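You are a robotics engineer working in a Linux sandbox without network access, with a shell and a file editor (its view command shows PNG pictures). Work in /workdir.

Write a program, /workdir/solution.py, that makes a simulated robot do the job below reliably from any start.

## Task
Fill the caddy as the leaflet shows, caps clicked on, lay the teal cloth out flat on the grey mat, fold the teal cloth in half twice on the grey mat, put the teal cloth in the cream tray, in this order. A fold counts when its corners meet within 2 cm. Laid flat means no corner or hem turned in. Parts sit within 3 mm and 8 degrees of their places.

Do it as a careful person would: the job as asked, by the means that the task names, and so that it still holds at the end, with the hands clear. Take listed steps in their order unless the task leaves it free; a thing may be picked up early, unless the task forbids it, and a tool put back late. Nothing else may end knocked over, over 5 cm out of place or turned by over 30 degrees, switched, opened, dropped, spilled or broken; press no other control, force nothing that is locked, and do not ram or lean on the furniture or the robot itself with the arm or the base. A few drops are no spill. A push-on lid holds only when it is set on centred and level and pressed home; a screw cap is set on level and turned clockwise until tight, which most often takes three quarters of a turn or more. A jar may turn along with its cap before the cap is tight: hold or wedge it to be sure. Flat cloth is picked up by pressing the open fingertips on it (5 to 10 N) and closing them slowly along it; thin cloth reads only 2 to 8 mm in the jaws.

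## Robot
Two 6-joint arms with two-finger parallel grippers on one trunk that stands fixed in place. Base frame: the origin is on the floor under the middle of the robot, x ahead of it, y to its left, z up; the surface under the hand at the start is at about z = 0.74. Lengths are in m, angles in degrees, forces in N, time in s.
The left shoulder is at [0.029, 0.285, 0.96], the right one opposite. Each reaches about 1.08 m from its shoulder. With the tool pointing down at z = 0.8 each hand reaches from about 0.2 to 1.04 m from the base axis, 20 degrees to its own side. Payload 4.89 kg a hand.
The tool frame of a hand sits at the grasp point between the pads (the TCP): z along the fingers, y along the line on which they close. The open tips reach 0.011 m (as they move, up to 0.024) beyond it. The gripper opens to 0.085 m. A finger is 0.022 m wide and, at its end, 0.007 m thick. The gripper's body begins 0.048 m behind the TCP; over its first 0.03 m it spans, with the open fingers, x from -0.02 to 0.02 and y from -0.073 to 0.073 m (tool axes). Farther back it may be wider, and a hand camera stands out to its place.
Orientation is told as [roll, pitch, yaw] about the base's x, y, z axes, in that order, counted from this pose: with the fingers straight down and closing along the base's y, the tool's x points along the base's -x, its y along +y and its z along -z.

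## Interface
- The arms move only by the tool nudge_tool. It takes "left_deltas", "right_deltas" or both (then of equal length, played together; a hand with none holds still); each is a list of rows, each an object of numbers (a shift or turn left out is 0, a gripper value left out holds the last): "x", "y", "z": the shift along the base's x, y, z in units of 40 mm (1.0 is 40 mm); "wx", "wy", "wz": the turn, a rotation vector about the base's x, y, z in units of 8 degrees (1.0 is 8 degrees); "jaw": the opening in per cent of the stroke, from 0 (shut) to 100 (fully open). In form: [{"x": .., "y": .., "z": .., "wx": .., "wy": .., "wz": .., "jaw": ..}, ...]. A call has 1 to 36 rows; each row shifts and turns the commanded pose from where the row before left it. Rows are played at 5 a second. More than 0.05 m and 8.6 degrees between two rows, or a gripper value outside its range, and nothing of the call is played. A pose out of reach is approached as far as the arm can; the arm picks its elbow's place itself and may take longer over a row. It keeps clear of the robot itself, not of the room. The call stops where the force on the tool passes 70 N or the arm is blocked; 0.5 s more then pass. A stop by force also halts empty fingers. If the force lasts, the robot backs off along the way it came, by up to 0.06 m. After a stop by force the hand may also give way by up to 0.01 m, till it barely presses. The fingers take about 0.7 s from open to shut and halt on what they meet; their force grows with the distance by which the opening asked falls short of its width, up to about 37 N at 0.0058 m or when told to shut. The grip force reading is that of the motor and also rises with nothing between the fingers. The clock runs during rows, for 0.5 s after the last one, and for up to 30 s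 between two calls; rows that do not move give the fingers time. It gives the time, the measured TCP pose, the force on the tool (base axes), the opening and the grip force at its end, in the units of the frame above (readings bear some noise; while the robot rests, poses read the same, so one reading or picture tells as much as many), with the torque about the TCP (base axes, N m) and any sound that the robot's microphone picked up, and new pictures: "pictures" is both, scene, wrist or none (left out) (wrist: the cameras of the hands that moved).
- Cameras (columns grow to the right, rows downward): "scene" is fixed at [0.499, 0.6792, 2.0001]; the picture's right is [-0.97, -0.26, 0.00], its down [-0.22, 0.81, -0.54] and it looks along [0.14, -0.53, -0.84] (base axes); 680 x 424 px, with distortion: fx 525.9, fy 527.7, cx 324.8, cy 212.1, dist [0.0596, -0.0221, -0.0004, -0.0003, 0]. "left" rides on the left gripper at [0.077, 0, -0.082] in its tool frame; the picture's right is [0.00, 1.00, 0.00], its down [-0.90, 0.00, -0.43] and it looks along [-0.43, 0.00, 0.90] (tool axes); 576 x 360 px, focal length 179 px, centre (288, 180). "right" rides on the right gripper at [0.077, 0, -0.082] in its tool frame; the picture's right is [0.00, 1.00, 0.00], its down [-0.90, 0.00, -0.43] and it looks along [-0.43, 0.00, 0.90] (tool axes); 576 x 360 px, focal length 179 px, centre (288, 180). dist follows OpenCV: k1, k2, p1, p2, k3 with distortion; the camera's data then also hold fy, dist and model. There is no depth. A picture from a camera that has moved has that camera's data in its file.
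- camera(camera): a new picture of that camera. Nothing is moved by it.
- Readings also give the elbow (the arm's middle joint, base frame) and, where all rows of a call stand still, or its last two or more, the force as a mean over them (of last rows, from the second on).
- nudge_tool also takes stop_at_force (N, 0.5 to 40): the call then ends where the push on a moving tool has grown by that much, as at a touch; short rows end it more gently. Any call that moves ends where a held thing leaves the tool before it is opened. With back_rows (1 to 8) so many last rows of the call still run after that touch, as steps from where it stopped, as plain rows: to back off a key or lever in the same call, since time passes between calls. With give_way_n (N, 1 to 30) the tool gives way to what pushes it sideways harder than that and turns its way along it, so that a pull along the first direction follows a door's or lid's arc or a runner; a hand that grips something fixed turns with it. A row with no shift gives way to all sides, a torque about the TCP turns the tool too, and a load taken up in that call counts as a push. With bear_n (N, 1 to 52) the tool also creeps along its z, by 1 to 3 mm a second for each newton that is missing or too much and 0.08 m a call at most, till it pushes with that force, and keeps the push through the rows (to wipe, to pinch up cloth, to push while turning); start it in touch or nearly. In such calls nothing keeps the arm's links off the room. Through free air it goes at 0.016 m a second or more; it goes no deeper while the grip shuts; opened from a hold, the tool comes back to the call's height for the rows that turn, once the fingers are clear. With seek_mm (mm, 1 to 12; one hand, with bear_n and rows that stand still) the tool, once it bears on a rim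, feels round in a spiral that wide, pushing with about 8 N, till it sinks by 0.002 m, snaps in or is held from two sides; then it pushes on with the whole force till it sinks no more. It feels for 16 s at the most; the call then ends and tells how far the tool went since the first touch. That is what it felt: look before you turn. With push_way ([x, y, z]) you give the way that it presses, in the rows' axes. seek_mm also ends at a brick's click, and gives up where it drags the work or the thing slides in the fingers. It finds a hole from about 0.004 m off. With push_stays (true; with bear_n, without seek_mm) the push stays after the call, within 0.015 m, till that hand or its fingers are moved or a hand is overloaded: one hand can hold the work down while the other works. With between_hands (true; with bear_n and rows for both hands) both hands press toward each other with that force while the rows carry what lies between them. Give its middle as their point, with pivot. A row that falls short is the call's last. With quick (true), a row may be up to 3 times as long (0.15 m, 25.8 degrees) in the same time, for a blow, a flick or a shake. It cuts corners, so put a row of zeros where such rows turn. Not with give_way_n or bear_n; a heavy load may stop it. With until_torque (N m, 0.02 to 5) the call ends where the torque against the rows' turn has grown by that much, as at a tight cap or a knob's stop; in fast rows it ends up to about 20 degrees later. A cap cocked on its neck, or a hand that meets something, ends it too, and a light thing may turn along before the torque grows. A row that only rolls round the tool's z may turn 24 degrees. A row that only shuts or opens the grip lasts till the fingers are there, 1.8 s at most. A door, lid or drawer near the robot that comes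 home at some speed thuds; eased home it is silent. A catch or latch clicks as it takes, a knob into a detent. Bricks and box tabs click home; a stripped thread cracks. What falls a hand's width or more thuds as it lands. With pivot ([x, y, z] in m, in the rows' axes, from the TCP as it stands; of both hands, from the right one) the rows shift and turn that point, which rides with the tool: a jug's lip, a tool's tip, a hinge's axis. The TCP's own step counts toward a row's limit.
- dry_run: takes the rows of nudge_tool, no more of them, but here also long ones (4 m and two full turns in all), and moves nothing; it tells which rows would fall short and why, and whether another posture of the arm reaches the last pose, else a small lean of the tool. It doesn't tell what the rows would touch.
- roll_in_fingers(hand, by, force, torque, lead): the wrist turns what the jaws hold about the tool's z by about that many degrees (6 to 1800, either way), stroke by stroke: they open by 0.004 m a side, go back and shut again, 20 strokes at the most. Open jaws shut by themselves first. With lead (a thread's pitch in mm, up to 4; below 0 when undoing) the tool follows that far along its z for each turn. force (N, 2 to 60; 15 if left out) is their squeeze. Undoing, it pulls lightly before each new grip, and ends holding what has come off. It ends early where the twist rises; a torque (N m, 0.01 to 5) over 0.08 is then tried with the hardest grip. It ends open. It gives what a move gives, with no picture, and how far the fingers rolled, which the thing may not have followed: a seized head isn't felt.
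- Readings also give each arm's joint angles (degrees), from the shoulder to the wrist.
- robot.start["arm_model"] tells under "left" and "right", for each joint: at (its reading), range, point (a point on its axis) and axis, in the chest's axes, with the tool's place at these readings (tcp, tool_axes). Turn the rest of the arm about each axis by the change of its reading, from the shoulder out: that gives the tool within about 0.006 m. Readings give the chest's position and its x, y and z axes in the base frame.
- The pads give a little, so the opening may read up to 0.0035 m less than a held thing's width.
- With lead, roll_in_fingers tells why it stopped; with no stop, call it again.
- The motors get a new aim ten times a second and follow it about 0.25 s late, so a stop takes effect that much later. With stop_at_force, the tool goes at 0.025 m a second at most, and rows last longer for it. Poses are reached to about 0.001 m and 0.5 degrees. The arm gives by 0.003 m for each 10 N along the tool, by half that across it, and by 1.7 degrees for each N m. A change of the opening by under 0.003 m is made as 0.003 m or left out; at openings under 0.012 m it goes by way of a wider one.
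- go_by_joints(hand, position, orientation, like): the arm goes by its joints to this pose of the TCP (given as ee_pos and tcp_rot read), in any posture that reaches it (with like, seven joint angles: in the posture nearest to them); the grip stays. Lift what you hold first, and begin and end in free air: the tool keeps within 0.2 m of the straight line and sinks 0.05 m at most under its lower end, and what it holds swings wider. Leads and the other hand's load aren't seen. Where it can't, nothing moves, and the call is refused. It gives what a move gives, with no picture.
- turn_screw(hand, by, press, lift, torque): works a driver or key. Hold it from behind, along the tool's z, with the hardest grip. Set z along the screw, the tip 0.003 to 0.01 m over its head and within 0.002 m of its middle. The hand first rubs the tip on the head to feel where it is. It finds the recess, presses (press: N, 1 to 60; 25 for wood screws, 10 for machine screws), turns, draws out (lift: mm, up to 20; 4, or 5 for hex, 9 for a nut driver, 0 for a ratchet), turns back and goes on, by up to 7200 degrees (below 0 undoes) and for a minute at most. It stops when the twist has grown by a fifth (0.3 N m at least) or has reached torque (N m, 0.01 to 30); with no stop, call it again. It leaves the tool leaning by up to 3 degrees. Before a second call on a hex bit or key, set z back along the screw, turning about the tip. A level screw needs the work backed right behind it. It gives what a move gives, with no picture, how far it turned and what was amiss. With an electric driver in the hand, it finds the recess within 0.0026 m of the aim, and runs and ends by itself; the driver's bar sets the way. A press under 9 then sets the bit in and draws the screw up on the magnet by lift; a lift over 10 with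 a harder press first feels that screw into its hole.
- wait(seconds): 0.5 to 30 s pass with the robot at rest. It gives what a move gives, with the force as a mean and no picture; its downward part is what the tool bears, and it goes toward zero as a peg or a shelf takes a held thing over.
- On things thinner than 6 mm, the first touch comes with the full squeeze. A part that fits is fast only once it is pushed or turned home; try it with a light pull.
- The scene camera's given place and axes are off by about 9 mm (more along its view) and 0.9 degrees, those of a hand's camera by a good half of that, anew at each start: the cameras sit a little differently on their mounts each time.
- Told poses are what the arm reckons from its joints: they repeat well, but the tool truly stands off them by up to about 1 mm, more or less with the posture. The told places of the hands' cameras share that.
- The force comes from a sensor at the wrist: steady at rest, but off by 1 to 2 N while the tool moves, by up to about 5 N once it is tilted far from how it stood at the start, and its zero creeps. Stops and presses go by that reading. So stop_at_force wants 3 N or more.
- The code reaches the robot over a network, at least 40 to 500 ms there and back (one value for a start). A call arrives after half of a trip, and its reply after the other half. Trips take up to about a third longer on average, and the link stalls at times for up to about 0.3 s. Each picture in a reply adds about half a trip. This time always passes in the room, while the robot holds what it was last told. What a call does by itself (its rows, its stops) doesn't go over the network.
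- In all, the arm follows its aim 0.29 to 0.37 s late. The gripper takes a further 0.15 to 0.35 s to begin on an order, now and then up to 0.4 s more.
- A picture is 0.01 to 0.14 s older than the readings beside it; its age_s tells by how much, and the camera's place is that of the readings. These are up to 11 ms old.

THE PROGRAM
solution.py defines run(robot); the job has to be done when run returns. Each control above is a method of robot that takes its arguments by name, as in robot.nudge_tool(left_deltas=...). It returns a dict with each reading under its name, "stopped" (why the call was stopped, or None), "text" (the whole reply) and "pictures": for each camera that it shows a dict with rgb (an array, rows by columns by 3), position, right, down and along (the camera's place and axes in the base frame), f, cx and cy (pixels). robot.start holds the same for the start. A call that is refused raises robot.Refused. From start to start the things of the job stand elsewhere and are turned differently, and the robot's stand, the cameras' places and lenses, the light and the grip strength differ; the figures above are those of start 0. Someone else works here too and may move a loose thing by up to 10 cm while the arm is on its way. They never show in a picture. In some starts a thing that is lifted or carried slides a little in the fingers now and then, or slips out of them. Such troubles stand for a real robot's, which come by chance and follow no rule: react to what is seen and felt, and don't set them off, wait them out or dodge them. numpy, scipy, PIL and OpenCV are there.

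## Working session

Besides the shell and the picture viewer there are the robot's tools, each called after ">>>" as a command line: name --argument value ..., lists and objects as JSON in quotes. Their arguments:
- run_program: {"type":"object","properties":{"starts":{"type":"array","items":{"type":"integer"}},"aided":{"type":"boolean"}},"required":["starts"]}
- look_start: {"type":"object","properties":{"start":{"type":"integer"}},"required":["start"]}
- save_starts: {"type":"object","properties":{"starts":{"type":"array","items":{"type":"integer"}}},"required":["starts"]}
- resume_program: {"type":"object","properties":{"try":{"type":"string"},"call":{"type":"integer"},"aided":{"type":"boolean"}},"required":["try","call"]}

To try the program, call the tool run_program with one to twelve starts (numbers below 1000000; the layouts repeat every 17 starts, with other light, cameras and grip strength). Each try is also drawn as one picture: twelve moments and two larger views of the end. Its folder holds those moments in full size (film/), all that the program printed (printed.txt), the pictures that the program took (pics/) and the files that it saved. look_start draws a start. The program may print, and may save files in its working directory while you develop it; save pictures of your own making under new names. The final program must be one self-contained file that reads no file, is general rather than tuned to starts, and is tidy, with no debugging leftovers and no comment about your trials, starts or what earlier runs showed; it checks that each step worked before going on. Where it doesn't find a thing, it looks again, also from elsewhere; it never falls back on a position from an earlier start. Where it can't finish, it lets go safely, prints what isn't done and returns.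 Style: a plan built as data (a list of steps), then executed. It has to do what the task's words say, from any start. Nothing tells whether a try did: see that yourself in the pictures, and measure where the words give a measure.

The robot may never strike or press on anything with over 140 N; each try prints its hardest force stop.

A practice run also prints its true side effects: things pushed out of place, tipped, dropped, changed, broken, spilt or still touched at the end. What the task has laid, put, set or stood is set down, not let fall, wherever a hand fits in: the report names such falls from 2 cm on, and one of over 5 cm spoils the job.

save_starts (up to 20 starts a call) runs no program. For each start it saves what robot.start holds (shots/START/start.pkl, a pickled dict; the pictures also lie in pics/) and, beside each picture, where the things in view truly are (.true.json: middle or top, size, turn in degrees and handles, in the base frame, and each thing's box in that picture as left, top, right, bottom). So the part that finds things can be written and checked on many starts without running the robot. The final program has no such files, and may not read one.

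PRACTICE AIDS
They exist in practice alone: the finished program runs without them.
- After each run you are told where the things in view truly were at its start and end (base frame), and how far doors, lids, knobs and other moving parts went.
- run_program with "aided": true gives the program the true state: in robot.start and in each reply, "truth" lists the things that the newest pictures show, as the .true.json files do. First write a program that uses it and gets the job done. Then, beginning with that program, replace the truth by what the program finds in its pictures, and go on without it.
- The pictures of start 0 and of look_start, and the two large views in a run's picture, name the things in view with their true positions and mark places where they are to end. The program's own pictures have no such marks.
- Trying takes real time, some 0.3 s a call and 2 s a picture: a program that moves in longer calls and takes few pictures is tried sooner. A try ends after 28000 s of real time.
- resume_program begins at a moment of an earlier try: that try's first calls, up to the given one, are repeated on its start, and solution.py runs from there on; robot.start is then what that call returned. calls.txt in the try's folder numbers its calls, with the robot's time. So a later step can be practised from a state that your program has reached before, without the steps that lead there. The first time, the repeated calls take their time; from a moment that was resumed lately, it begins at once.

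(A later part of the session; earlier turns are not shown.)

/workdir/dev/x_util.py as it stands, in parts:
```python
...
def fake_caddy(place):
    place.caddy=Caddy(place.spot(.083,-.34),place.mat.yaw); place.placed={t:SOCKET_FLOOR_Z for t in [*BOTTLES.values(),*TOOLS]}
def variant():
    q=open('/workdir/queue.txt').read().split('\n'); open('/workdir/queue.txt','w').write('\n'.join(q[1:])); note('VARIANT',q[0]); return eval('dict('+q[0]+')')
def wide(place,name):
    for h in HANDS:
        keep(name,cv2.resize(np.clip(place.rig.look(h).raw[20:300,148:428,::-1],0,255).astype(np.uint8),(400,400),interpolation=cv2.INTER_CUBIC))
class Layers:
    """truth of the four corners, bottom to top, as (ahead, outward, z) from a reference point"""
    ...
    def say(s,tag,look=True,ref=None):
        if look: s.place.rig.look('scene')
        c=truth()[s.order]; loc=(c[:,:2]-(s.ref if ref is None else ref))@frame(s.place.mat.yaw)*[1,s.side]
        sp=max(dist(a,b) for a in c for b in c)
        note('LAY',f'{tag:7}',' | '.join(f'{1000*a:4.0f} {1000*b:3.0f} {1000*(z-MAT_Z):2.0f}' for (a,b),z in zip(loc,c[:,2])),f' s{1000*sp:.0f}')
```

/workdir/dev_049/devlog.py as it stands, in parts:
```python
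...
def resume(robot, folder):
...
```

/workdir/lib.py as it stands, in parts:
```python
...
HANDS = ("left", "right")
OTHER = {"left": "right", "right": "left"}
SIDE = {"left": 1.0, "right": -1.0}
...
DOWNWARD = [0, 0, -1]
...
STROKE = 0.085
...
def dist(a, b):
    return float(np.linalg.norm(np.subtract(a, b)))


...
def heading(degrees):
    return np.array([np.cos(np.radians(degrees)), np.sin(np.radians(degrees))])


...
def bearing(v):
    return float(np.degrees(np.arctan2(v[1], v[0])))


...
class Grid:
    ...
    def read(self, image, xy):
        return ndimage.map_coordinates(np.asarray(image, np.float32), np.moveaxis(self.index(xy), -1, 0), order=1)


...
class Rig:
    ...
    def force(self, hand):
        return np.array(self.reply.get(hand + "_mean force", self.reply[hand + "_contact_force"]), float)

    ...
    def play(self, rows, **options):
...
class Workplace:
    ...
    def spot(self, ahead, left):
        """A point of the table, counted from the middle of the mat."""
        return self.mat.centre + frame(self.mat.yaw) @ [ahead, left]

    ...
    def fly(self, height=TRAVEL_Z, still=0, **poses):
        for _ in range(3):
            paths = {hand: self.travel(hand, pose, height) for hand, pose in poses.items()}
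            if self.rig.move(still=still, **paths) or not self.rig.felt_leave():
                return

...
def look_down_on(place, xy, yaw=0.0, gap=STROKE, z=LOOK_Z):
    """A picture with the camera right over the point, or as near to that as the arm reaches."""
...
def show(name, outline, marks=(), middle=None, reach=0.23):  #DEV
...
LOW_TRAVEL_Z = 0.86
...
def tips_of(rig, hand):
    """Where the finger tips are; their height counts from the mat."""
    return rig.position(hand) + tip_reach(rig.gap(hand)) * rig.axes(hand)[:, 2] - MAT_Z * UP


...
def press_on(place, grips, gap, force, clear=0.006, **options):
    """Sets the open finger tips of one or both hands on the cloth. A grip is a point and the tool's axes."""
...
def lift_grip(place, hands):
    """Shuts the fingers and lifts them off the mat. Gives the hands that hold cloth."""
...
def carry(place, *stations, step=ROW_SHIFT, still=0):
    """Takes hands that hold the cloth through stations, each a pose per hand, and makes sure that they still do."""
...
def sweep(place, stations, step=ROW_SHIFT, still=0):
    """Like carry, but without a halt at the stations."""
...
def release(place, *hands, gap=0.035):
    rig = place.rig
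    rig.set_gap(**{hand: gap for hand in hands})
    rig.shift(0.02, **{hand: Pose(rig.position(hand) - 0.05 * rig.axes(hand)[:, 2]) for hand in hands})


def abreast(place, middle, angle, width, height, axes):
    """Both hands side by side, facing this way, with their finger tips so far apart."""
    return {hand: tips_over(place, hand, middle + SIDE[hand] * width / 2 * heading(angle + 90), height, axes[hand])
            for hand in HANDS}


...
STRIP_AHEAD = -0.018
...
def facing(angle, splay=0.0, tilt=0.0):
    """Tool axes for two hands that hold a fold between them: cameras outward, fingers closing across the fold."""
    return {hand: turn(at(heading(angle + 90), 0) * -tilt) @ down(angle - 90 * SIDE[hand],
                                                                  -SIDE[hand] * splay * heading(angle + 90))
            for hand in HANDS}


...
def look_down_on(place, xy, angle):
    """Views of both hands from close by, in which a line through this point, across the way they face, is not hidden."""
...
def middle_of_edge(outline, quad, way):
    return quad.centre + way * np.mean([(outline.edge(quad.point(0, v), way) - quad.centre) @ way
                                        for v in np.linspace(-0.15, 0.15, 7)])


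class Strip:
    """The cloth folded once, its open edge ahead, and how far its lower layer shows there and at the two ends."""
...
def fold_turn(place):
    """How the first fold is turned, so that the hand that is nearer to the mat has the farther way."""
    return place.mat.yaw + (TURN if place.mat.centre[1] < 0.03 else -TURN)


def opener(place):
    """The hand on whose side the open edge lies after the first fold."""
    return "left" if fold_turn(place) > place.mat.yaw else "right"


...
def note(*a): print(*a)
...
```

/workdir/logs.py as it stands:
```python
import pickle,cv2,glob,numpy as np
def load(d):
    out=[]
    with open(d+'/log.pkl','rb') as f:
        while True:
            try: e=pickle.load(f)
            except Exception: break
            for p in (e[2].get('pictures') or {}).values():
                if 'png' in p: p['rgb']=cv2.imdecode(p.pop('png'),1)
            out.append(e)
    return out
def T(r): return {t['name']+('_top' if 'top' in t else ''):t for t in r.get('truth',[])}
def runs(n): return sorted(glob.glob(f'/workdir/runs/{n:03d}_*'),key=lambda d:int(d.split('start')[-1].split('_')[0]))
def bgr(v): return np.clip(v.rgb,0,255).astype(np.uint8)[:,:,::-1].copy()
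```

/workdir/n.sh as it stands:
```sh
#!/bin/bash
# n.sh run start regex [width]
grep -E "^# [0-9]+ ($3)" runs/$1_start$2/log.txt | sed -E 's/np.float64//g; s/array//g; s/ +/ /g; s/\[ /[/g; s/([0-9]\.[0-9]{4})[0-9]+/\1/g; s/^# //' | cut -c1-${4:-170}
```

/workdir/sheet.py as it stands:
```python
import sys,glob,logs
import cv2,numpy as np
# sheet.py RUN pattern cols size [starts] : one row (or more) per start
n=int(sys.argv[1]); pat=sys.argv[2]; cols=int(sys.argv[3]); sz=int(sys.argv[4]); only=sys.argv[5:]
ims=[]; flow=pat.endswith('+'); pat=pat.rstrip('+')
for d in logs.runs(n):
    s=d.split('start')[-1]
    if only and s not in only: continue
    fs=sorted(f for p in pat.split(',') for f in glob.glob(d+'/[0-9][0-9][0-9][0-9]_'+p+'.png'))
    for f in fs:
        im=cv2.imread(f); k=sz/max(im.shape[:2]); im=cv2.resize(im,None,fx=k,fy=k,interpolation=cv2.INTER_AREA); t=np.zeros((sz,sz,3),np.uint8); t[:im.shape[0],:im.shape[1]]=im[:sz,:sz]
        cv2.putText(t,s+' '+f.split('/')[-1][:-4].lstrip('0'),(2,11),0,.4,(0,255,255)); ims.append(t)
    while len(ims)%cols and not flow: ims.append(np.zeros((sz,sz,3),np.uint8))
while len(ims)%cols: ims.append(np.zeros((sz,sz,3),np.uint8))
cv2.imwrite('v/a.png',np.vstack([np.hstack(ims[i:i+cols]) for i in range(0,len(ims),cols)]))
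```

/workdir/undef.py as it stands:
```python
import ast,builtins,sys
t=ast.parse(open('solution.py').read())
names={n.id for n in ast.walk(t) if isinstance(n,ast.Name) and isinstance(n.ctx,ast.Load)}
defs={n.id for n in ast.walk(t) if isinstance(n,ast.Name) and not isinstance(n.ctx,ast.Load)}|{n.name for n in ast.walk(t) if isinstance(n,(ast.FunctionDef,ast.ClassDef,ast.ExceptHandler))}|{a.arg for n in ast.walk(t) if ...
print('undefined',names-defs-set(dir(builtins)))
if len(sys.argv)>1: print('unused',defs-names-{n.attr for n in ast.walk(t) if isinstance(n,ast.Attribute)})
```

```bash
cd /workdir && for s in 91 94 88; do ./n.sh 050 $s 'strip|ERR' | tail -2; grep -E "look_down_on|Strip|__init__" runs/050_start$s/log.txt | tail -8 | head -3 | cut -c1-60; done
cat > dev/x_h2.py <<'EOF'
def facing2(angle,splays,tilt=0.0): return {h:facing(angle,splays[h],tilt)[h] for h in HANDS}
def trial(place,v):
    rig=place.rig; op=opener(place); cl=OTHER[op]
    strip=Strip(place,place.spot(STRIP_AHEAD,0.0),fold_turn(place))
    quad=strip.quad; out=heading(quad.yaw)
    splays={op:v.get('so',30),cl:v.get('sc',30)}; half={h:0.011*np.cos(np.radians(s)) for h,s in splays.items()}
    fold=middle_of_edge(look_down_on(place,quad.centre-0.05*out,quad.yaw)[1],quad,-out)
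    spots={op:strip.hem-(v.get('io',2)/1000+half[op])*out,cl:fold+(v.get('ic',4)/1000+half[cl])*out}
    first=bearing(spots['left']-spots['right'])-90
    spots={h:spots[h]+v.get('xo' if h==op else 'xc',0)/1000*heading(first) for h in HANDS}
    L=Layers(place,quad,first)
    angle=place.mat.yaw; end=place.spot(np.clip(0.87-place.mat.centre[0],0.0,0.04),0.0); way=-heading(angle)
    middle,width=sum(spots.values())/2,dist(*spots.values())
    place.fly(LOW_TRAVEL_Z,**abreast(place,middle,first,0.26,0.11,facing2(first,splays)))
    grips={h:(spots[h],a) for h,a in facing2(first,splays).items()}; gap=v.get('gap',46)/1000; force=v.get('force',8)
    press_on(place,grips,gap,force); wide(place,'f2'); note('PRESS',[(np.round(1000*tips_of(rig,h)[2],1),rig.force(h)) for h in (op,cl)])
    for _ in range(4):
        now = max(0.013, *map(rig.gap, grips))
        rows = [{"jaw": float(100 * g / STROKE)} for g in np.linspace(now, 0.013, 2 + int(max(now - 0.02, 0) / v.get('dg',.006)))[1:]]
        if rig.play({hand: rows for hand in grips}, bear_n=force, push_way=DOWNWARD): break
    lift_grip(place,grips); wide(place,'f2')
    start=end+0.19*way
    carry(place,abreast(place,middle,first,width,0.165,facing2(first,splays)),
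          *(abreast(place,middle+s*(start-middle),first+s*(angle-first),width,0.16,facing2(first+s*(angle-first),splays)) for s in (0.5,1.0)),step=0.02,still=1)
    def rel(tag): L.say(tag,ref=tips_of(rig,op)[:2]+[0,SIDE[op]*half[op]])
    rel('hang'); wide(place,'f2')
    low=.013
    st=[abreast(place,end+a*way,angle,width,h,facing2(angle,splays,-t)) for a,h,t in ((0.19,0.14,0),(0.125,0.105,0),(0.035,0.03,5),(0.02,low,15),(0.0,low,15))]
    sweep(place,st[:3],step=0.015); sweep(place,st[3:],step=0.008,still=1)
    L.ref=tips_of(rig,op)[:2]+[0,SIDE[op]*half[op]]
    release(place,*HANDS,gap=0.026)
    mid=end-.07*heading(angle); vs,o=look_down_on(place,mid-.05*heading(angle),angle); show('pk',o,[],mid,.11); L.say('free',False)
    print(open('log.txt').read().split('LAY')[-1].strip())
def run(robot):
    global CLOTHLOG
    CLOTHLOG=False
    v=variant(); place=resume(robot,'050_start%d'%v['s']); fake_caddy(place)
    trial(place,v)
EOF
cat > r.sh <<'EOF'
#!/bin/bash
# r.sh first last : fold trial summaries
for n in $(seq $1 $2); do d=$(ls -d runs/$(printf %03d $n)_*); echo "$n $(grep -h -E '^# [0-9]+ VARIANT' $d/log.txt | cut -d' ' -f4-) $(grep -h -E '^# [0-9]+ gaps' $d/log.txt | tail -1| cut -d' ' -f4- | tr -d "{}'(),:")"; grep -E "^# [0-9]+ LAY" $d/log.txt | cut -d' ' -f4- | sed 's/^/     /'; grep -h -E "Error|Lost" $d/log.txt | tail -1; done
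EOF
chmod +x r.sh; printf 's=91,sc=0,ic=-5\ns=91,sc=30,ic=4\ns=91,sc=0,ic=-9\ns=91,sc=0,ic=-5,xc=4\n' > queue.txt; ./mk.sh dev/x_util.py dev/x_h2.py && python3 undef.py
```

```text
181 strip [0.152 0.2941 0.1476 0.2948] 60.3 bared [6.5741 7.5 6.0577] ends [2.25 1.1875]
181 ERR [(5, 146, (1.0)), (-1, 145, (3.0)), (-6, -149, (5.0)), (3, -142, (1.0))]
183  camer look_down_on<trial left 
184  camer look_down_on<trial right 
214 418.4 nudge fly<look_down_on  L [0.7523, 0.1149, 0.8516]
164 strip [0.1482 0.2933 0.1507 0.2923] -59.2 bared [8.537 8. 9.3077] ends [0.1875 1.3125]
164 ERR [(-7, -145, (12.0)), (2, -148, (7.0)), (6, 146, (5.0)), (-1, 147, (7.0))]
166  camer look_down_on<trial left 
167  camer look_down_on<trial right 
197 371.6 nudge fly<look_down_on  L [0.7044, 0.1751, 0.8515]
217 strip [0.1493 0.2922 0.1491 0.2975] 60.5 bared [7.5741 7.037 5.0577] ends [2.4375 2.5 ]
217 ERR [(-2, -145, (4.0)), (-9, 142, (18.0)), (7, 148, (1.0)), (3, -146, (1.0))]
219  camer look_down_on<trial left 
220  camer look_down_on<trial right 
250 447.7 nudge fly<look_down_on  L [0.7403, 0.0629, 0.8513]
undefined set()
```

>>> resume_program --try "runs/050_start91" --call 181 --aided true

```text
start 91: the program ran to its end; ended at 407 s after 31 calls; force stops 0; side effects: none; picture: runs/051_start91/film.png
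truly, at the start (base frame, m): screen spray bottle middle [0.807, -0.356, 0.782], turned 97.0 degrees; alcohol bottle middle [0.812, -0.21, 0.777], turned -8.0 degrees; lens polish bottle middle [0.758, -0.285, 0.773], turned -44.0 degrees; swab tube middle [0.842, -0.509, 0.767], turned -12.0 degrees; air blower middle [0.659, -0.441, 0.781], turned 175.0 degrees; lens brush middle [0.789, -0.558, 0.775], turned -22.0 degrees; cleaning putty pot middle [0.668, -0.504, 0.761], turned 120.0 degrees; blue bottle cap middle [0.655, -0.317, 0.75], turned 66.0 degrees; red bottle cap middle [0.808, -0.459, 0.75], turned 38.0 degrees; green bottle cap middle [0.701, -0.299, 0.75], turned 94.0 degrees; teal cloth middle [0.69, 0.325, 0.757], its own corners [[0.618, 0.402, 0.771], [0.673, 0.343, 0.741], [0.772, 0.308, 0.741], [0.677, 0.413, 0.741]], 27% lying open; grey mat top [0.833, 0.015, 0.742], turned -90.0 degrees; cream tray top [0.978, 0.346, 0.744], turned -100.0 degrees; cleaning caddy middle [0.916, -0.325, 0.75], turned -90.0 degrees
truly, at the end (base frame, m): screen spray bottle middle [0.807, -0.356, 0.782], turned 97.0 degrees; alcohol bottle middle [0.812, -0.21, 0.777], turned -8.0 degrees; lens polish bottle middle [0.758, -0.285, 0.773], turned -44.0 degrees; swab tube middle [0.842, -0.509, 0.767], turned -12.0 degrees; lens brush middle [0.789, -0.558, 0.775], turned -22.0 degrees; cleaning putty pot middle [0.668, -0.504, 0.761], turned 120.0 degrees; blue bottle cap middle [0.655, -0.317, 0.75], turned 66.0 degrees; red bottle cap middle [0.808, -0.459, 0.75], turned 38.0 degrees; teal cloth middle [0.807, 0.018, 0.747], its own corners [[0.734, 0.091, 0.75], [0.737, 0.082, 0.753], [0.744, 0.088, 0.743], [0.74, 0.089, 0.746]], 27% lying open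; grey mat top [0.833, 0.015, 0.742], turned -90.0 degrees; cream tray top [0.978, 0.346, 0.744], turned -100.0 degrees; cleaning caddy middle [0.916, -0.325, 0.75], turned -90.0 degrees; cream tray middle [0.978, 0.346, 0.751], turned -100.0 degrees; leaflet middle [1.135, -0.153, 0.873], turned -90.0 degrees
free    -125  -2  1 | -129  -1  4 | -135   1  8 | -132  -8 11  s14
real 135
```

>>> resume_program --try "runs/050_start91" --call 181 --aided true

```text
start 91: the program ran to its end; ended at 406 s after 31 calls; force stops 0; side effects: none; picture: runs/052_start91/film.png
truly, at the start (base frame, m): screen spray bottle middle [0.807, -0.356, 0.782], turned 97.0 degrees; alcohol bottle middle [0.812, -0.21, 0.777], turned -8.0 degrees; lens polish bottle middle [0.758, -0.285, 0.773], turned -44.0 degrees; swab tube middle [0.842, -0.509, 0.767], turned -12.0 degrees; air blower middle [0.659, -0.441, 0.781], turned 175.0 degrees; lens brush middle [0.789, -0.558, 0.775], turned -22.0 degrees; cleaning putty pot middle [0.668, -0.504, 0.761], turned 120.0 degrees; blue bottle cap middle [0.655, -0.317, 0.75], turned 66.0 degrees; red bottle cap middle [0.808, -0.459, 0.75], turned 38.0 degrees; green bottle cap middle [0.701, -0.299, 0.75], turned 94.0 degrees; teal cloth middle [0.69, 0.325, 0.757], its own corners [[0.618, 0.402, 0.771], [0.673, 0.343, 0.741], [0.772, 0.308, 0.741], [0.677, 0.413, 0.741]], 27% lying open; grey mat top [0.833, 0.015, 0.742], turned -90.0 degrees; cream tray top [0.978, 0.346, 0.744], turned -100.0 degrees; cleaning caddy middle [0.916, -0.325, 0.75], turned -90.0 degrees
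truly, at the end (base frame, m): screen spray bottle middle [0.807, -0.356, 0.782], turned 97.0 degrees; alcohol bottle middle [0.812, -0.21, 0.777], turned -8.0 degrees; lens polish bottle middle [0.758, -0.285, 0.773], turned -44.0 degrees; swab tube middle [0.842, -0.509, 0.767], turned -12.0 degrees; lens brush middle [0.789, -0.558, 0.775], turned -22.0 degrees; cleaning putty pot middle [0.668, -0.504, 0.761], turned 120.0 degrees; blue bottle cap middle [0.655, -0.317, 0.75], turned 66.0 degrees; red bottle cap middle [0.808, -0.459, 0.75], turned 38.0 degrees; teal cloth middle [0.81, 0.01, 0.751], its own corners [[0.736, 0.084, 0.747], [0.736, 0.074, 0.751], [0.744, 0.067, 0.743], [0.74, 0.073, 0.743]], 25% lying open; grey mat top [0.833, 0.015, 0.742], turned -90.0 degrees; cream tray top [0.978, 0.346, 0.744], turned -100.0 degrees; cleaning caddy middle [0.916, -0.325, 0.75], turned -90.0 degrees; cream tray middle [0.978, 0.346, 0.751], turned -100.0 degrees; leaflet middle [1.135, -0.153, 0.873], turned -90.0 degrees
free    -126 -19  1 | -130 -13  1 | -134  -2  5 | -134 -12  9  s19
real 135
```

>>> resume_program --try "runs/050_start91" --call 181 --aided true

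```text
start 91: the program ran to its end; ended at 406 s after 31 calls; force stops 0; side effects: none; picture: runs/053_start91/film.png
truly, at the start (base frame, m): screen spray bottle middle [0.807, -0.356, 0.782], turned 97.0 degrees; alcohol bottle middle [0.812, -0.21, 0.777], turned -8.0 degrees; lens polish bottle middle [0.758, -0.285, 0.773], turned -44.0 degrees; swab tube middle [0.842, -0.509, 0.767], turned -12.0 degrees; air blower middle [0.659, -0.441, 0.781], turned 175.0 degrees; lens brush middle [0.789, -0.558, 0.775], turned -22.0 degrees; cleaning putty pot middle [0.668, -0.504, 0.761], turned 120.0 degrees; blue bottle cap middle [0.655, -0.317, 0.75], turned 66.0 degrees; red bottle cap middle [0.808, -0.459, 0.75], turned 38.0 degrees; green bottle cap middle [0.701, -0.299, 0.75], turned 94.0 degrees; teal cloth middle [0.69, 0.325, 0.757], its own corners [[0.618, 0.402, 0.771], [0.673, 0.343, 0.741], [0.772, 0.308, 0.741], [0.677, 0.413, 0.741]], 27% lying open; grey mat top [0.833, 0.015, 0.742], turned -90.0 degrees; cream tray top [0.978, 0.346, 0.744], turned -100.0 degrees; cleaning caddy middle [0.916, -0.325, 0.75], turned -90.0 degrees
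truly, at the end (base frame, m): screen spray bottle middle [0.807, -0.356, 0.782], turned 97.0 degrees; alcohol bottle middle [0.812, -0.21, 0.777], turned -8.0 degrees; lens polish bottle middle [0.758, -0.285, 0.773], turned -44.0 degrees; swab tube middle [0.842, -0.509, 0.767], turned -12.0 degrees; lens brush middle [0.789, -0.558, 0.775], turned -22.0 degrees; cleaning putty pot middle [0.668, -0.504, 0.761], turned 120.0 degrees; blue bottle cap middle [0.655, -0.317, 0.75], turned 66.0 degrees; red bottle cap middle [0.808, -0.459, 0.75], turned 38.0 degrees; teal cloth middle [0.812, 0.018, 0.748], its own corners [[0.736, 0.091, 0.749], [0.74, 0.08, 0.751], [0.748, 0.084, 0.743], [0.746, 0.089, 0.745]], 27% lying open; grey mat top [0.833, 0.015, 0.742], turned -90.0 degrees; cream tray top [0.978, 0.346, 0.744], turned -100.0 degrees; cleaning caddy middle [0.916, -0.325, 0.75], turned -90.0 degrees; cream tray middle [0.978, 0.346, 0.751], turned -100.0 degrees; leaflet middle [1.135, -0.153, 0.873], turned -90.0 degrees
free    -121  -7  1 | -123  -2  3 | -133  -0  7 | -129 -11  9  s15
real 112
```

>>> resume_program --try "runs/050_start91" --call 181 --aided true

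```text
start 91: the program ran to its end; ended at 405 s after 31 calls; force stops 0; side effects: none; picture: runs/054_start91/film.png
truly, at the start (base frame, m): screen spray bottle middle [0.807, -0.356, 0.782], turned 97.0 degrees; alcohol bottle middle [0.812, -0.21, 0.777], turned -8.0 degrees; lens polish bottle middle [0.758, -0.285, 0.773], turned -44.0 degrees; swab tube middle [0.842, -0.509, 0.767], turned -12.0 degrees; air blower middle [0.659, -0.441, 0.781], turned 175.0 degrees; lens brush middle [0.789, -0.558, 0.775], turned -22.0 degrees; cleaning putty pot middle [0.668, -0.504, 0.761], turned 120.0 degrees; blue bottle cap middle [0.655, -0.317, 0.75], turned 66.0 degrees; red bottle cap middle [0.808, -0.459, 0.75], turned 38.0 degrees; green bottle cap middle [0.701, -0.299, 0.75], turned 94.0 degrees; teal cloth middle [0.69, 0.325, 0.757], its own corners [[0.618, 0.402, 0.771], [0.673, 0.343, 0.741], [0.772, 0.308, 0.741], [0.677, 0.413, 0.741]], 27% lying open; grey mat top [0.833, 0.015, 0.742], turned -90.0 degrees; cream tray top [0.978, 0.346, 0.744], turned -100.0 degrees; cleaning caddy middle [0.916, -0.325, 0.75], turned -90.0 degrees
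truly, at the end (base frame, m): screen spray bottle middle [0.807, -0.356, 0.782], turned 97.0 degrees; alcohol bottle middle [0.812, -0.21, 0.777], turned -8.0 degrees; lens polish bottle middle [0.758, -0.285, 0.773], turned -44.0 degrees; swab tube middle [0.842, -0.509, 0.767], turned -12.0 degrees; lens brush middle [0.789, -0.558, 0.775], turned -22.0 degrees; cleaning putty pot middle [0.668, -0.504, 0.761], turned 120.0 degrees; blue bottle cap middle [0.655, -0.317, 0.75], turned 66.0 degrees; red bottle cap middle [0.808, -0.459, 0.75], turned 38.0 degrees; teal cloth middle [0.81, 0.008, 0.748], its own corners [[0.733, 0.075, 0.751], [0.736, 0.069, 0.753], [0.745, 0.074, 0.743], [0.736, 0.074, 0.746]], 26% lying open; grey mat top [0.833, 0.015, 0.742], turned -90.0 degrees; cream tray top [0.978, 0.346, 0.744], turned -100.0 degrees; cleaning caddy middle [0.916, -0.325, 0.75], turned -90.0 degrees; cream tray middle [0.978, 0.346, 0.751], turned -100.0 degrees; leaflet middle [1.135, -0.153, 0.873], turned -90.0 degrees
free    -124 -17  1 | -133 -17  4 | -136 -16  9 | -133 -22 11  s14
real 97
```

```bash
cd /workdir && ./r.sh 51 54; python3 - <<'EOF'
import glob,cv2,numpy as np
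open('/workdir/multi.py','w').write('''import sys,glob,cv2,numpy as np
a,b,pat,sz=int(sys.argv[1]),int(sys.argv[2]),sys.argv[3],int(sys.argv[4]); rows=[]
for n in range(a,b+1):
    d=glob.glob(f"/workdir/runs/{n:03d}_*")[0]
    fs=sorted(f for p in pat.split(",") for f in glob.glob(d+"/[0-9][0-9][0-9][0-9]_"+p+".png")); ims=[]
    for f in fs:
        t=cv2.resize(cv2.imread(f),(sz,sz),interpolation=cv2.INTER_AREA); cv2.putText(t,str(n),(2,11),0,.4,(0,255,255)); ims.append(t)
    rows.append(ims)
k=max(map(len,rows)); per=int(sys.argv[5]) if len(sys.argv)>5 else 1
rows=[np.hstack(r+[np.zeros((sz,sz,3),np.uint8)]*(k-len(r))) for r in rows]
while len(rows)%per: rows.append(rows[0]*0)
cv2.imwrite("/workdir/v/a.png",np.vstack([np.hstack(rows[i:i+per]) for i in range(0,len(rows),per)]))
''')
EOF
python3 multi.py 51 54 f2,pk 230
```

```text
51 s=91,sc=0,ic=-5 left 0.0048 3.5 right 0.002 29.8
     hang      10  -5 28 |   -1   1 30 |  -17   8 24 |  -23   0 33  s34
     free    -125  -2  1 | -129  -1  4 | -135   1  8 | -132  -8 11  s14
52 s=91,sc=30,ic=4 left 0.0039 8.4 right 0.002 29.1
     hang       9 -20 29 |    0  -6 34 |  -11   1 26 |  -17 -13 31  s29
     free    -126 -19  1 | -130 -13  1 | -134  -2  5 | -134 -12  9  s19
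53 s=91,sc=0,ic=-9 left 0.0031 29.7 right 0.002 29.6
     hang       8  -6 31 |   -3   4 36 |  -17   6 27 |  -23  -4 35  s31
     free    -121  -7  1 | -123  -2  3 | -133  -0  7 | -129 -11  9  s15
54 s=91,sc=0,ic=-5,xc=4 left 0.0048 4.1 right 0.002 11.4
     hang       7 -16 30 |   -2  -6 32 |  -12  -9 24 |  -21 -15 33  s28
     free    -124 -17  1 | -133 -17  4 | -136 -16  9 | -133 -22 11  s14
```

View /workdir/v/a.png

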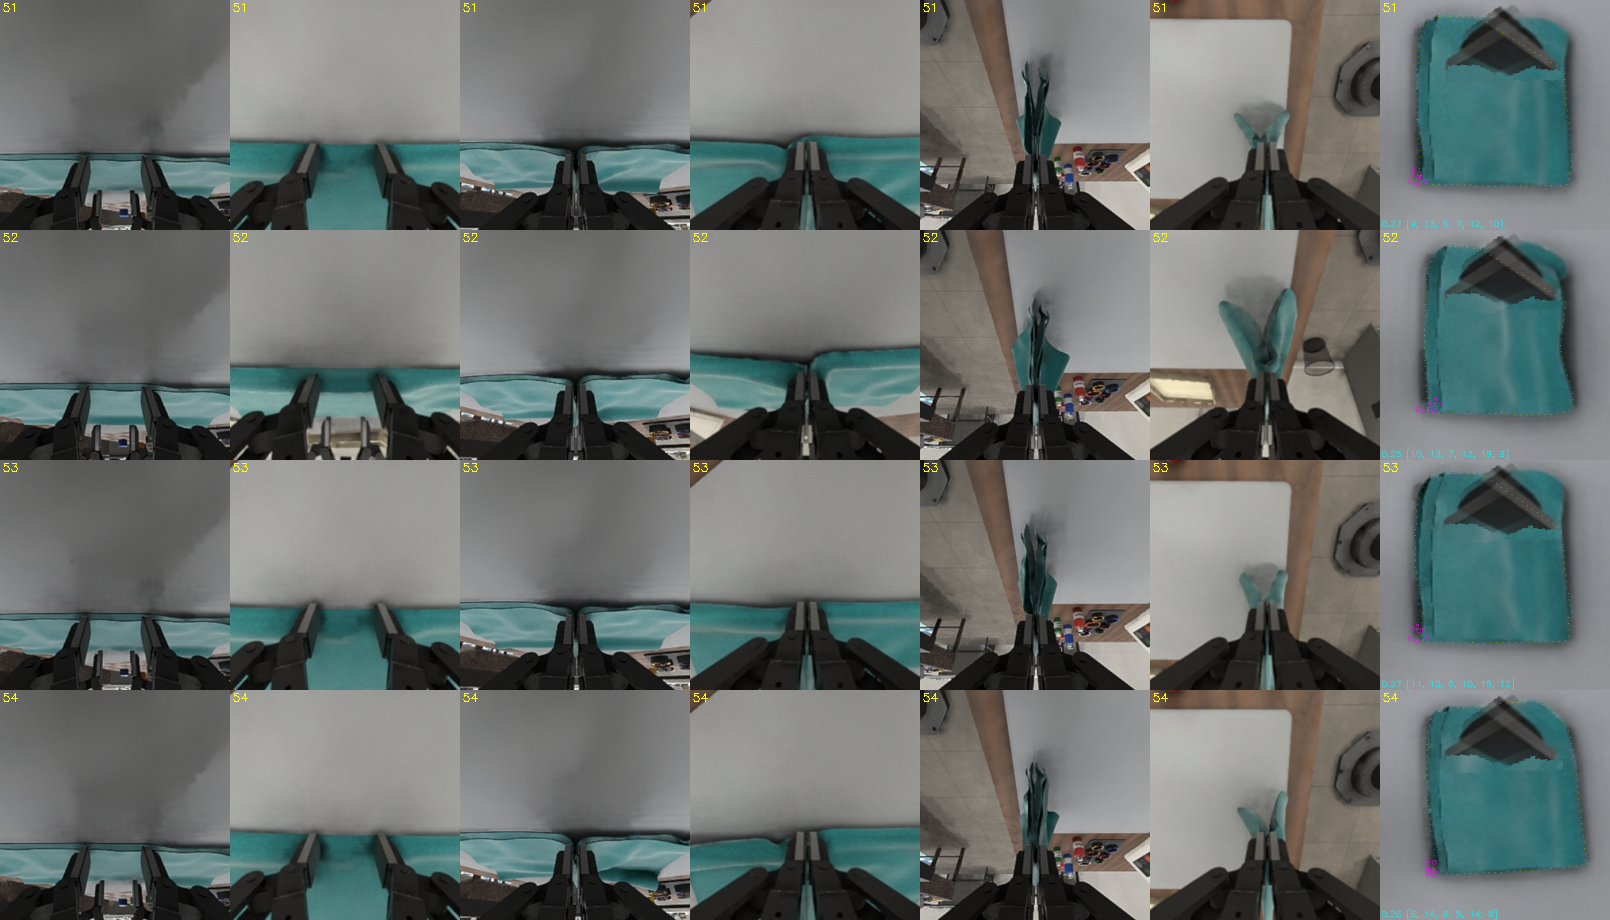

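```bash
cd /workdir && ./n.sh 050 86 'strip|ERR|slides|gaps' 200 | tail -21; echo; ./n.sh 049 78 'strip|ERR|slides|gaps|foldedge' 200 | tail -9; for s in 85 87; do ./n.sh 050 $s 'strip|ERR|gaps' 200 | tail -3; done; python3 sheet.py 50 'bare+' 7 230 86 85 87 90
```

```text
155 gaps {'left': (0.0029, 8.4), 'right': (0.0029, 6.3)}
165 strip [0.1495 0.2965 0.1508 0.2985] 60.3 bared [1. 0. 1.9423] ends [0. 9.5625]
165 ERR [(2, -154, (3.0)), (-4, -137, (18.0)), (1, 148, (6.0)), (1, 143, (1.0))]
165 slides {'left': ([-0.0084, -0.0096]), 'right': ([-0.0076, -0.0096])}
173 strip [0.1496 0.2953 0.1456 0.3019] 59.5 bared [9.2222 3.963 6.6731] ends [6.875 4.25 ]
173 ERR [(8, -150, (2.0)), (-5, -140, (19.0)), (-7, 143, (6.0)), (4, 147, (1.0))]
173 slides {'left': ([-0.0019, 0.0013]), 'right': ([-0.0042, 0.0013])}
181 strip [0.1492 0.2962 0.1473 0.2975] 60.4 bared [10.7593 10.5926 13.3269] ends [5.5 8.5625]
181 ERR [(7, -151, (3.0)), (-11, -139, (18.0)), (-4, 143, (6.0)), (8, 146, (1.0))]
181 slides {'left': ([0.0024, -0.0015]), 'right': ([0.0047, -0.0015])}
189 strip [0.148 0.2957 0.1472 0.2999] 59.7 bared [7.6111 1.8333 0. ] ends [7.6875 5.8125]
189 ERR [(7, -150, (2.0)), (-8, -140, (19.0)), (-4, 143, (6.0)), (4, 147, (1.0))]
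189 slides {'left': ([-0.0017, 0.0009]), 'right': ([-0.0086, 0.0009])}
197 strip [0.1483 0.2964 0.1499 0.2975] 60.3 bared [9.8519 9.5 18.6154] ends [10. 9.]
197 ERR [(8, -150, (4.0)), (-15, -139, (18.0)), (-1, 143, (6.0)), (8, 147, (1.0))]
197 slides {'left': ([-0.0014, 0.0005]), 'right': ([0.0064, 0.0005])}
205 strip [0.1485 0.2957 0.1474 0.2981] 60.4 bared [11.4815 8.5 11.9231] ends [7. 9.125]
205 ERR [(7, -151, (3.0)), (-10, -139, (18.0)), (-5, 143, (6.0)), (7, 146, (1.0))]
215 gaps {'left': (0.0, 32.6), 'right': (0.0029, 39.6)}
221 gaps {'left': (0.0004, 0.0)}
227 gaps {'left': (0.0029, 39.3)}

275 strip [0.148 0.2963 0.1479 0.2938] -63.5 bared [5.8704 8.7885 4.5385] ends [2. 5.]
275 ERR [(1, -149, (3.0)), (4, 143, (12.0)), (-1, 148, (9.0)), (-4, -143, (15.0))]
275 slides {'left': ([0.0024, -0.003 ]), 'right': ([0.0012, -0.003 ])}
283 strip [0.1472 0.2972 0.1487 0.294 ] -63.1 bared [3.0185 6. 3.8654] ends [5.8125 1.375 ]
283 ERR [(-1, -147, (3.0)), (4, 145, (11.0)), (2, 147, (10.0)), (-6, -145, (15.0))]
286 foldedge 6.1 147.4
293 gaps {'left': (0.0014, 34.6), 'right': (0.0022, 3.9)}
300 ERR [(25, 1, (2.0)), (12, 92, (3.0)), (-8, -43, (35.0)), (-28, -50, (25.0))]
307 ERR [(-16, 5, (1.0)), (-8, 90, (1.0)), (27, -44, (8.0)), (-3, -51, (4.0))]
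236 strip [0.1487 0.2943 0.1499 0.2967] 59.7 bared [5.1111 6.5 3.8077] ends [1. 2.3125]
236 ERR [(0, -147, (6.0)), (2, -148, (1.0)), (0, 148, (2.0)), (-3, 147, (4.0))]
246 gaps {'left': (0.0023, 23.5), 'right': (0.0023, 4.1)}
199 strip [0.15 0.2922 0.1492 0.2956] -60.4 bared [7.8519 7.4423 8.1923] ends [3.8125 2. ]
199 ERR [(-12, 141, (21.0)), (1, -145, (5.0)), (6, -147, (4.0)), (5, 151, (6.0))]
209 gaps {'left': (0.0023, 24.0), 'right': (0.0023, 23.6)}
```

View /workdir/v/a.png

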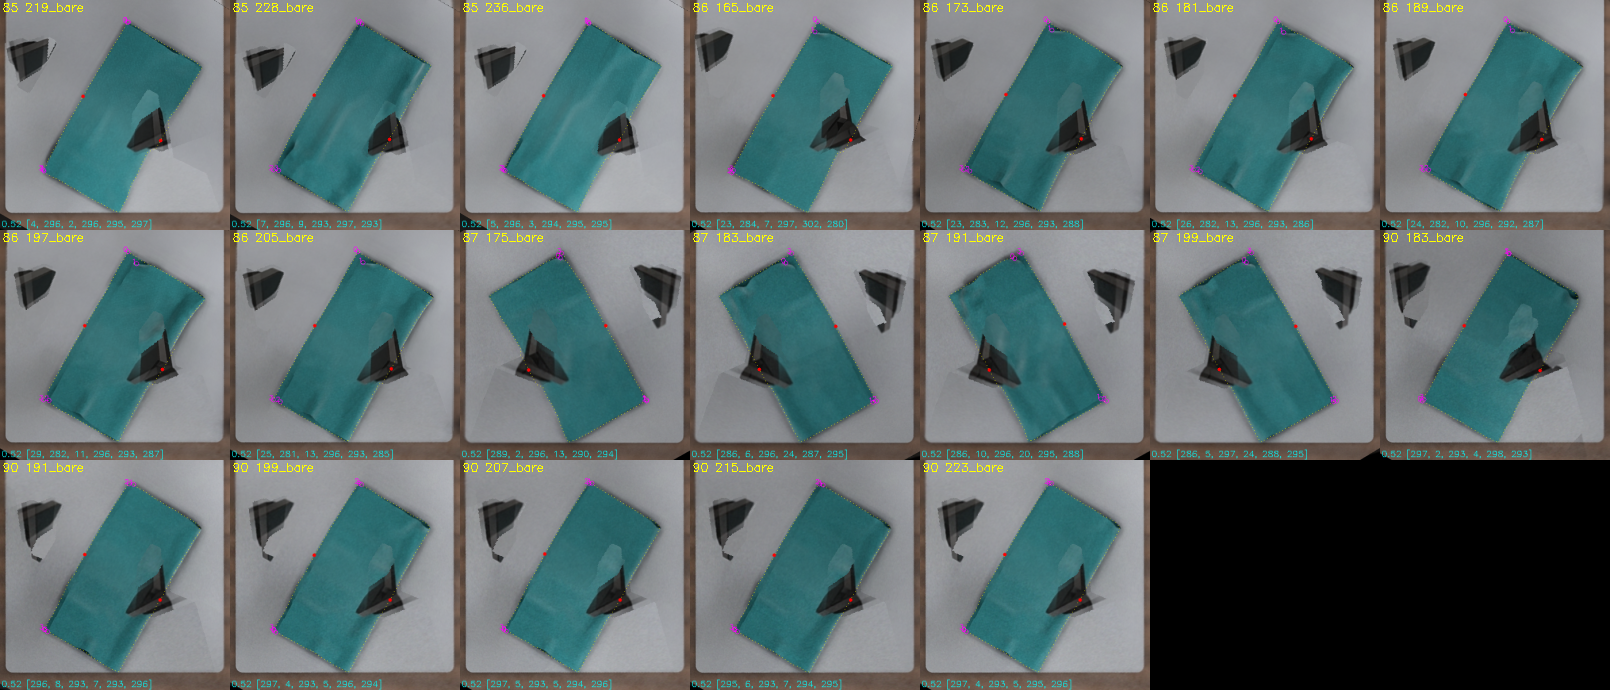

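```bash
cd /workdir && cat > t_cz.py <<'EOF'
import re,glob,sys,numpy as np
for run in sys.argv[1:]:
  for f in sorted(glob.glob(f'/workdir/runs/{run}_*/log.txt')):
    L=[l for l in open(f) if l.startswith('# ')]
    k=[i for i,l in enumerate(L) if 'DONE lay_flat' in l]
    if not k: continue
    k=k[0]; z=lambda l: np.array(re.findall(r'\[([-\d ]+)\]',l)[-1].split(),int)
    flat=[l for l in L[:k] if 'TRUE laid' in l]; curl=[l.split()[3:] for l in L[:k] if ' curl ' in l][-2:]
    bare=[l for l in L[k:] if 'TRUE bare' in l]; err=[l for l in L[k:] if ' ERR ' in l]
    f2=[l for l in L[k:] if 'TRUE fold2' in l]
    if not bare: continue
    c=np.array([[float(v) for v in m] for m in re.findall(r'\((-?\d+), (-?\d+), (?:np.float64\()?(-?[\d.]+)',err[len(bare)-1])])
    s=''
    for sg in (1,-1):
        a,b=sorted(np.flatnonzero(c[:,1]*sg>0),key=lambda i:c[i,0])
        s+=f" | up z {z(flat[-1])[a]:2}>{z(bare[0])[a]:2}>{c[a,2]:2.0f} low {z(flat[-1])[b]:2}>{c[b,2]:2.0f} d({c[a,0]-c[b,0]:3.0f},{sg*(c[a,1]-c[b,1]):3.0f})"
    print(f.split('start')[1][:-8],s,' est',[(h[0],e,t) for h,e,t in curl])
EOF
python3 t_cz.py 049 050 | tr -d "'"
```

```text
71  | up z  7>11>10 low  8> 1 d( -7, -2) | up z  1> 3> 3 low  1> 2 d( -5,  1)  est [(l, 6.7, 7), (r, 0.4, 1)]
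73  | up z  1> 2> 3 low  1> 1 d( -5, -4) | up z  1> 2> 3 low  1> 1 d( -5, -3)  est [(l, 3.9, 1), (r, 7.8, 1)]
75  | up z  2> 6> 8 low  2> 4 d( -7,  1) | up z  1> 6> 5 low  1> 7 d( -9, -1)  est [(l, 1.5, 2), (r, 4.6, 1)]
76  | up z  3> 5> 5 low  1> 2 d( -7, -1) | up z  7> 9>10 low  1> 4 d( -5, -4)  est [(l, 5.1, 3), (r, 9.4, 8)]
77  | up z  1> 3> 3 low  1> 1 d( -9, -2) | up z  3> 4> 4 low  1> 2 d(-11, -1)  est [(l, 2.6, 1), (r, 1.3, 3)]
78  | up z  1> 3>10 low  1>11 d( -2,  2) | up z 11>13>15 low  6> 3 d( -5, -2)  est [(l, 4.5, 1), (r, 6.7, 10)]
79  | up z  1> 3> 3 low  7> 1 d( -6, -3) | up z  1> 3> 3 low  2> 1 d( -8, -1)  est [(l, 6.5, 1), (r, 0.3, 1)]
80  | up z  1> 5> 5 low  1> 2 d( -8,  2) | up z  1> 5> 8 low  2> 6 d( -4, -0)  est [(l, 0.4, 1), (r, 3.1, 1)]
81  | up z  1>18>16 low  1>24 d(-11, -5) | up z  1> 2> 3 low  5> 1 d( -7, -1)  est [(l, 4.8, 1), (r, 0.9, 1)]
82  | up z  6>12>11 low 13> 1 d(-11, -2) | up z  1> 4> 4 low  1> 4 d( -9, -4)  est [(l, 13.1, 10), (r, 10.2, 1)]
83  | up z  3> 7> 6 low  1> 7 d( -8,  1) | up z  1> 2> 3 low  1> 1 d(-10,  1)  est [(l, 3.5, 3), (r, 5.8, 1)]
84  | up z 15>15>16 low  1> 9 d(-13, -4) | up z  7> 9>12 low  1> 1 d( -4, -5)  est [(l, 3.9, 12), (r, 3.9, 7)]
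85  | up z  1> 3> 4 low  1> 2 d( -3, -1) | up z  3> 5> 6 low  1> 1 d( -2, -1)  est [(l, 8.2, 1), (r, 0.0, 2)]
86  | up z  3> 6> 6 low  8> 1 d(-12, -3) | up z 16>18>18 low  1> 3 d(-17,-12)  est [(l, 8.7, 2), (r, 10.1, 17)]
87  | up z 14>17>21 low  1> 6 d(-17,-10) | up z  1> 6> 5 low  1> 4 d( -5, -2)  est [(l, 10.0, 16), (r, 2.7, 1)]
88  | up z 14>21>18 low  7> 1 d(-16, -6) | up z  1> 3> 4 low  9> 1 d( -5, -1)  est [(l, 8.4, 14), (r, 7.6, 1)]
89  | up z  1> 2> 4 low  1> 1 d( -4,  2) | up z  1> 2> 3 low  2> 1 d( -8, -0)  est [(l, 5.5, 1), (r, 2.2, 1)]
90  | up z  2> 4> 4 low  1> 4 d( -6,  2) | up z  3> 7> 6 low  1> 6 d( -4,  2)  est [(l, 5.1, 2), (r, 2.3, 4)]
91  | up z  1> 3> 3 low  1> 1 d( -6, -1) | up z  1> 4> 5 low 16> 1 d( -9,  7)  est [(l, 2.2, 1), (r, 1.2, 1)]
92  | up z  6>13>17 low 16> 3 d( -9,  1) | up z  1> 2> 3 low  1> 1 d( -3, -2)  est [(l, 3.9, 6), (r, 3.7, 1)]
94  | up z  2> 7> 7 low  1> 5 d( -7,  1) | up z  5> 7>12 low  2> 7 d( -9, -3)  est [(l, 7.5, 2), (r, 6.1, 5)]
```

```bash
cd /workdir && cat > t_lk.py <<'EOF'
import re,glob,sys,numpy as np,pickle
import logs
rows=[]
for run in sys.argv[1:]:
  for d in sorted(glob.glob(f'/workdir/runs/{run}_*')):
    E=[]
    with open(d+'/log.pkl','rb') as f:
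        while True:
            try: e=pickle.load(f)
            except Exception: break
            t=[t for t in e[2].get('truth',[]) if t['name']=='teal cloth']; E.append(t[0] if t else None)
    L=[l for l in open(d+'/log.txt') if l.startswith('# ')]; prev='first'
    for i,l in enumerate(L):
        if 'TAUTEN' in l: prev='T'
        if 'TRUE hem' in l: prev='h'
        if 'TRUE heap' in l: prev='H'
        if 'TRUE laid' in l and float(l.split()[5])>=.97:
            n=int(l.split()[1]); c=np.array(E[n]['own_corners']); m=c[:,:2].mean(0)
            lacks=np.array(re.findall(r'\[([-\d. e]+)\]',L[i-1])[1].split(),float)
            z=[1000*(c[np.argmax((c[:,:2]-m)@s),2]-.742) for s in ((1,1),(-1,1),(-1,-1),(1,-1))]
            rows.append((d.split('start')[1],n,prev,np.round(z).astype(int),np.round(lacks*1000,1)))
for p in 'HhT':
    r=[x for x in rows if x[2]==p]; z=np.array([x[3] for x in r])
    print(p,len(r),'far',sorted(z[:,[0,3]].ravel().tolist())[::-1][:22],'near',sorted(z[:,[1,2]].ravel().tolist())[::-1][:16])
near=sorted([(int(x[3][k]),float(x[4][k])) for x in rows for k in (1,2)])[::-1]; print('near',near[:24]); print('flat near lacks',np.percentile([b for a,b in near if a<5],[50,90,99]))
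far=sorted([(int(x[3][k]),float(x[4][k])) for x in rows for k in (0,3)])[::-1]; print('far',far[:30]); print('flat far lacks',np.percentile([b for a,b in far if a<5],[50,90,99]))
EOF
python3 t_lk.py 048 049 050
```

```text
H 17 far [18, 17, 16, 15, 14, 13, 12, 11, 10, 8, 8, 6, 5, 5, 3, 3, 2, 1, 1, 1, 1, 1] near [13, 12, 9, 8, 6, 5, 3, 3, 3, 2, 1, 1, 1, 1, 1, 1]
h 28 far [17, 16, 16, 15, 14, 14, 14, 13, 12, 12, 10, 9, 7, 7, 7, 6, 6, 5, 5, 4, 3, 3] near [16, 15, 14, 12, 8, 8, 8, 8, 8, 7, 6, 5, 5, 5, 4, 2]
T 27 far [16, 15, 14, 14, 14, 12, 11, 10, 8, 7, 7, 7, 6, 6, 5, 4, 3, 3, 3, 3, 3, 3] near [16, 16, 9, 8, 7, 7, 7, 6, 6, 4, 3, 3, 2, 2, 2, 2]
near [(16, 11.7), (16, 10.1), (16, 9.8), (15, 11.9), (14, 8.4), (13, 11.4), (12, 5.5), (12, 4.9), (9, 6.6), (9, 5.0), (8, 5.4), (8, 4.9), (8, 4.0), (8, 3.9), (8, 3.5), (8, 2.8), (8, 1.3), (7, 5.3), (7, 5.0), (7, 4.9), (7, 1.3), (6, 7.0), (6, 6.7), (6, 3.2)]
flat near lacks [ 4.1    6.6   12.666]
far [(18, 3.3), (17, 8.3), (17, -1.0), (16, 9.4), (16, 5.6), (16, 4.4), (16, 3.0), (15, 7.3), (15, 6.7), (15, 2.7), (14, 6.1), (14, 5.7), (14, 4.6), (14, 3.8), (14, 3.5), (14, 3.2), (14, 3.0), (13, 5.2), (13, 2.8), (12, 8.6), (12, 5.7), (12, 4.5), (12, 2.3), (11, 3.4), (11, 2.6), (10, 6.6), (10, 1.8), (10, -0.7), (9, 1.4), (8, 6.9)]
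flat far lacks [ 3.8    8.45  15.405]
```

```bash
cd /workdir && cat > t_ez.py <<'EOF'
import re,glob,sys,numpy as np,pickle
out=[]
for run in sys.argv[1:]:
  for d in sorted(glob.glob(f'/workdir/runs/{run}_*')):
    E=[]
    with open(d+'/log.pkl','rb') as f:
        while True:
            try: e=pickle.load(f)
            except Exception: break
            t=[t for t in e[2].get('truth',[]) if t['name']=='teal cloth']; E.append(t[0] if t else None)
    L=[l for l in open(d+'/log.txt') if l.startswith('# ')]; hem=edge=None; heldc=set()
    for i,l in enumerate(L):
        n=int(l.split()[1])
        if 'TRUE hem' in l: hem=np.array(E[n]['own_corners'])
        if 'TRUE heap' in l: hem=None; heldc=set()
        if ' stretch ' in l or ' trail ' in l and 'TRUE' not in l: heldc|={int(a) for a,b in re.findall(r"\((\d), (\d+)\)",l) if int(b)<70}
        if 'TRUE edge' in l: edge=np.array(E[n]['own_corners'])
        if 'TRUE laid' in l and edge is not None:
            c=np.array(E[n]['own_corners']); z=lambda a,k:int(round(1000*(a[k,2]-.742)))
            if float(l.split()[5])>=.95:
                for k in np.argsort(c[:,0])[2:]: out.append((z(c,k),z(edge,k),None if hem is None else z(hem,k),int(k in heldc)))
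            edge=None
out.sort(key=lambda t:-t[0]); print('(laid, edge, before, was held)'); print(out[:60]); print(len(out),np.mean([o[3] for o in out if o[0]>=10]),np.mean([o[3] for o in out if o[0]<10]))
EOF
python3 t_ez.py 048 049 050 | tr -d ' '
```

```text
(laid,edge,before,washeld)
[(18,20,None,0),(17,17,1,0),(17,8,None,0),(16,16,5,0),(16,10,1,0),(16,13,None,0),(15,12,None,1),(15,16,19,1),(14,14,6,1),(14,6,None,1),(14,15,None,1),(14,13,13,1),(14,14,14,1),(13,18,9,0),(13,13,None,1),(12,9,4,0),(12,12,None,1),(12,15,12,1),(11,9,None,0),(10,10,None,0),(10,10,12,1),(10,11,6,1),(9,7,1,1),(9,10,8,1),(8,5,None,1),(8,9,None,1),(7,7,12,0),(7,8,8,1),(7,8,9,1),(7,7,14,1),(6,10,7,1),(6,8,None,0),(6,6,None,0),(6,5,6,0),(6,6,6,0),(5,5,2,1),(5,5,8,1),(5,3,3,1),(5,4,None,0),(5,5,None,0),(4,2,11,1),(4,3,3,1),(3,1,1,1),(3,5,None,0),(3,3,2,1),(3,4,1,1),(3,5,None,1),(3,4,3,1),(3,3,2,0),(2,1,None,0),(2,2,2,0),(2,2,2,0),(2,2,None,0),(2,3,3,0),(2,3,1,1),(2,2,2,1),(2,2,None,0),(1,1,6,1),(1,1,1,1),(1,1,1,1)]
1140.54545454545454540.7608695652173914
```

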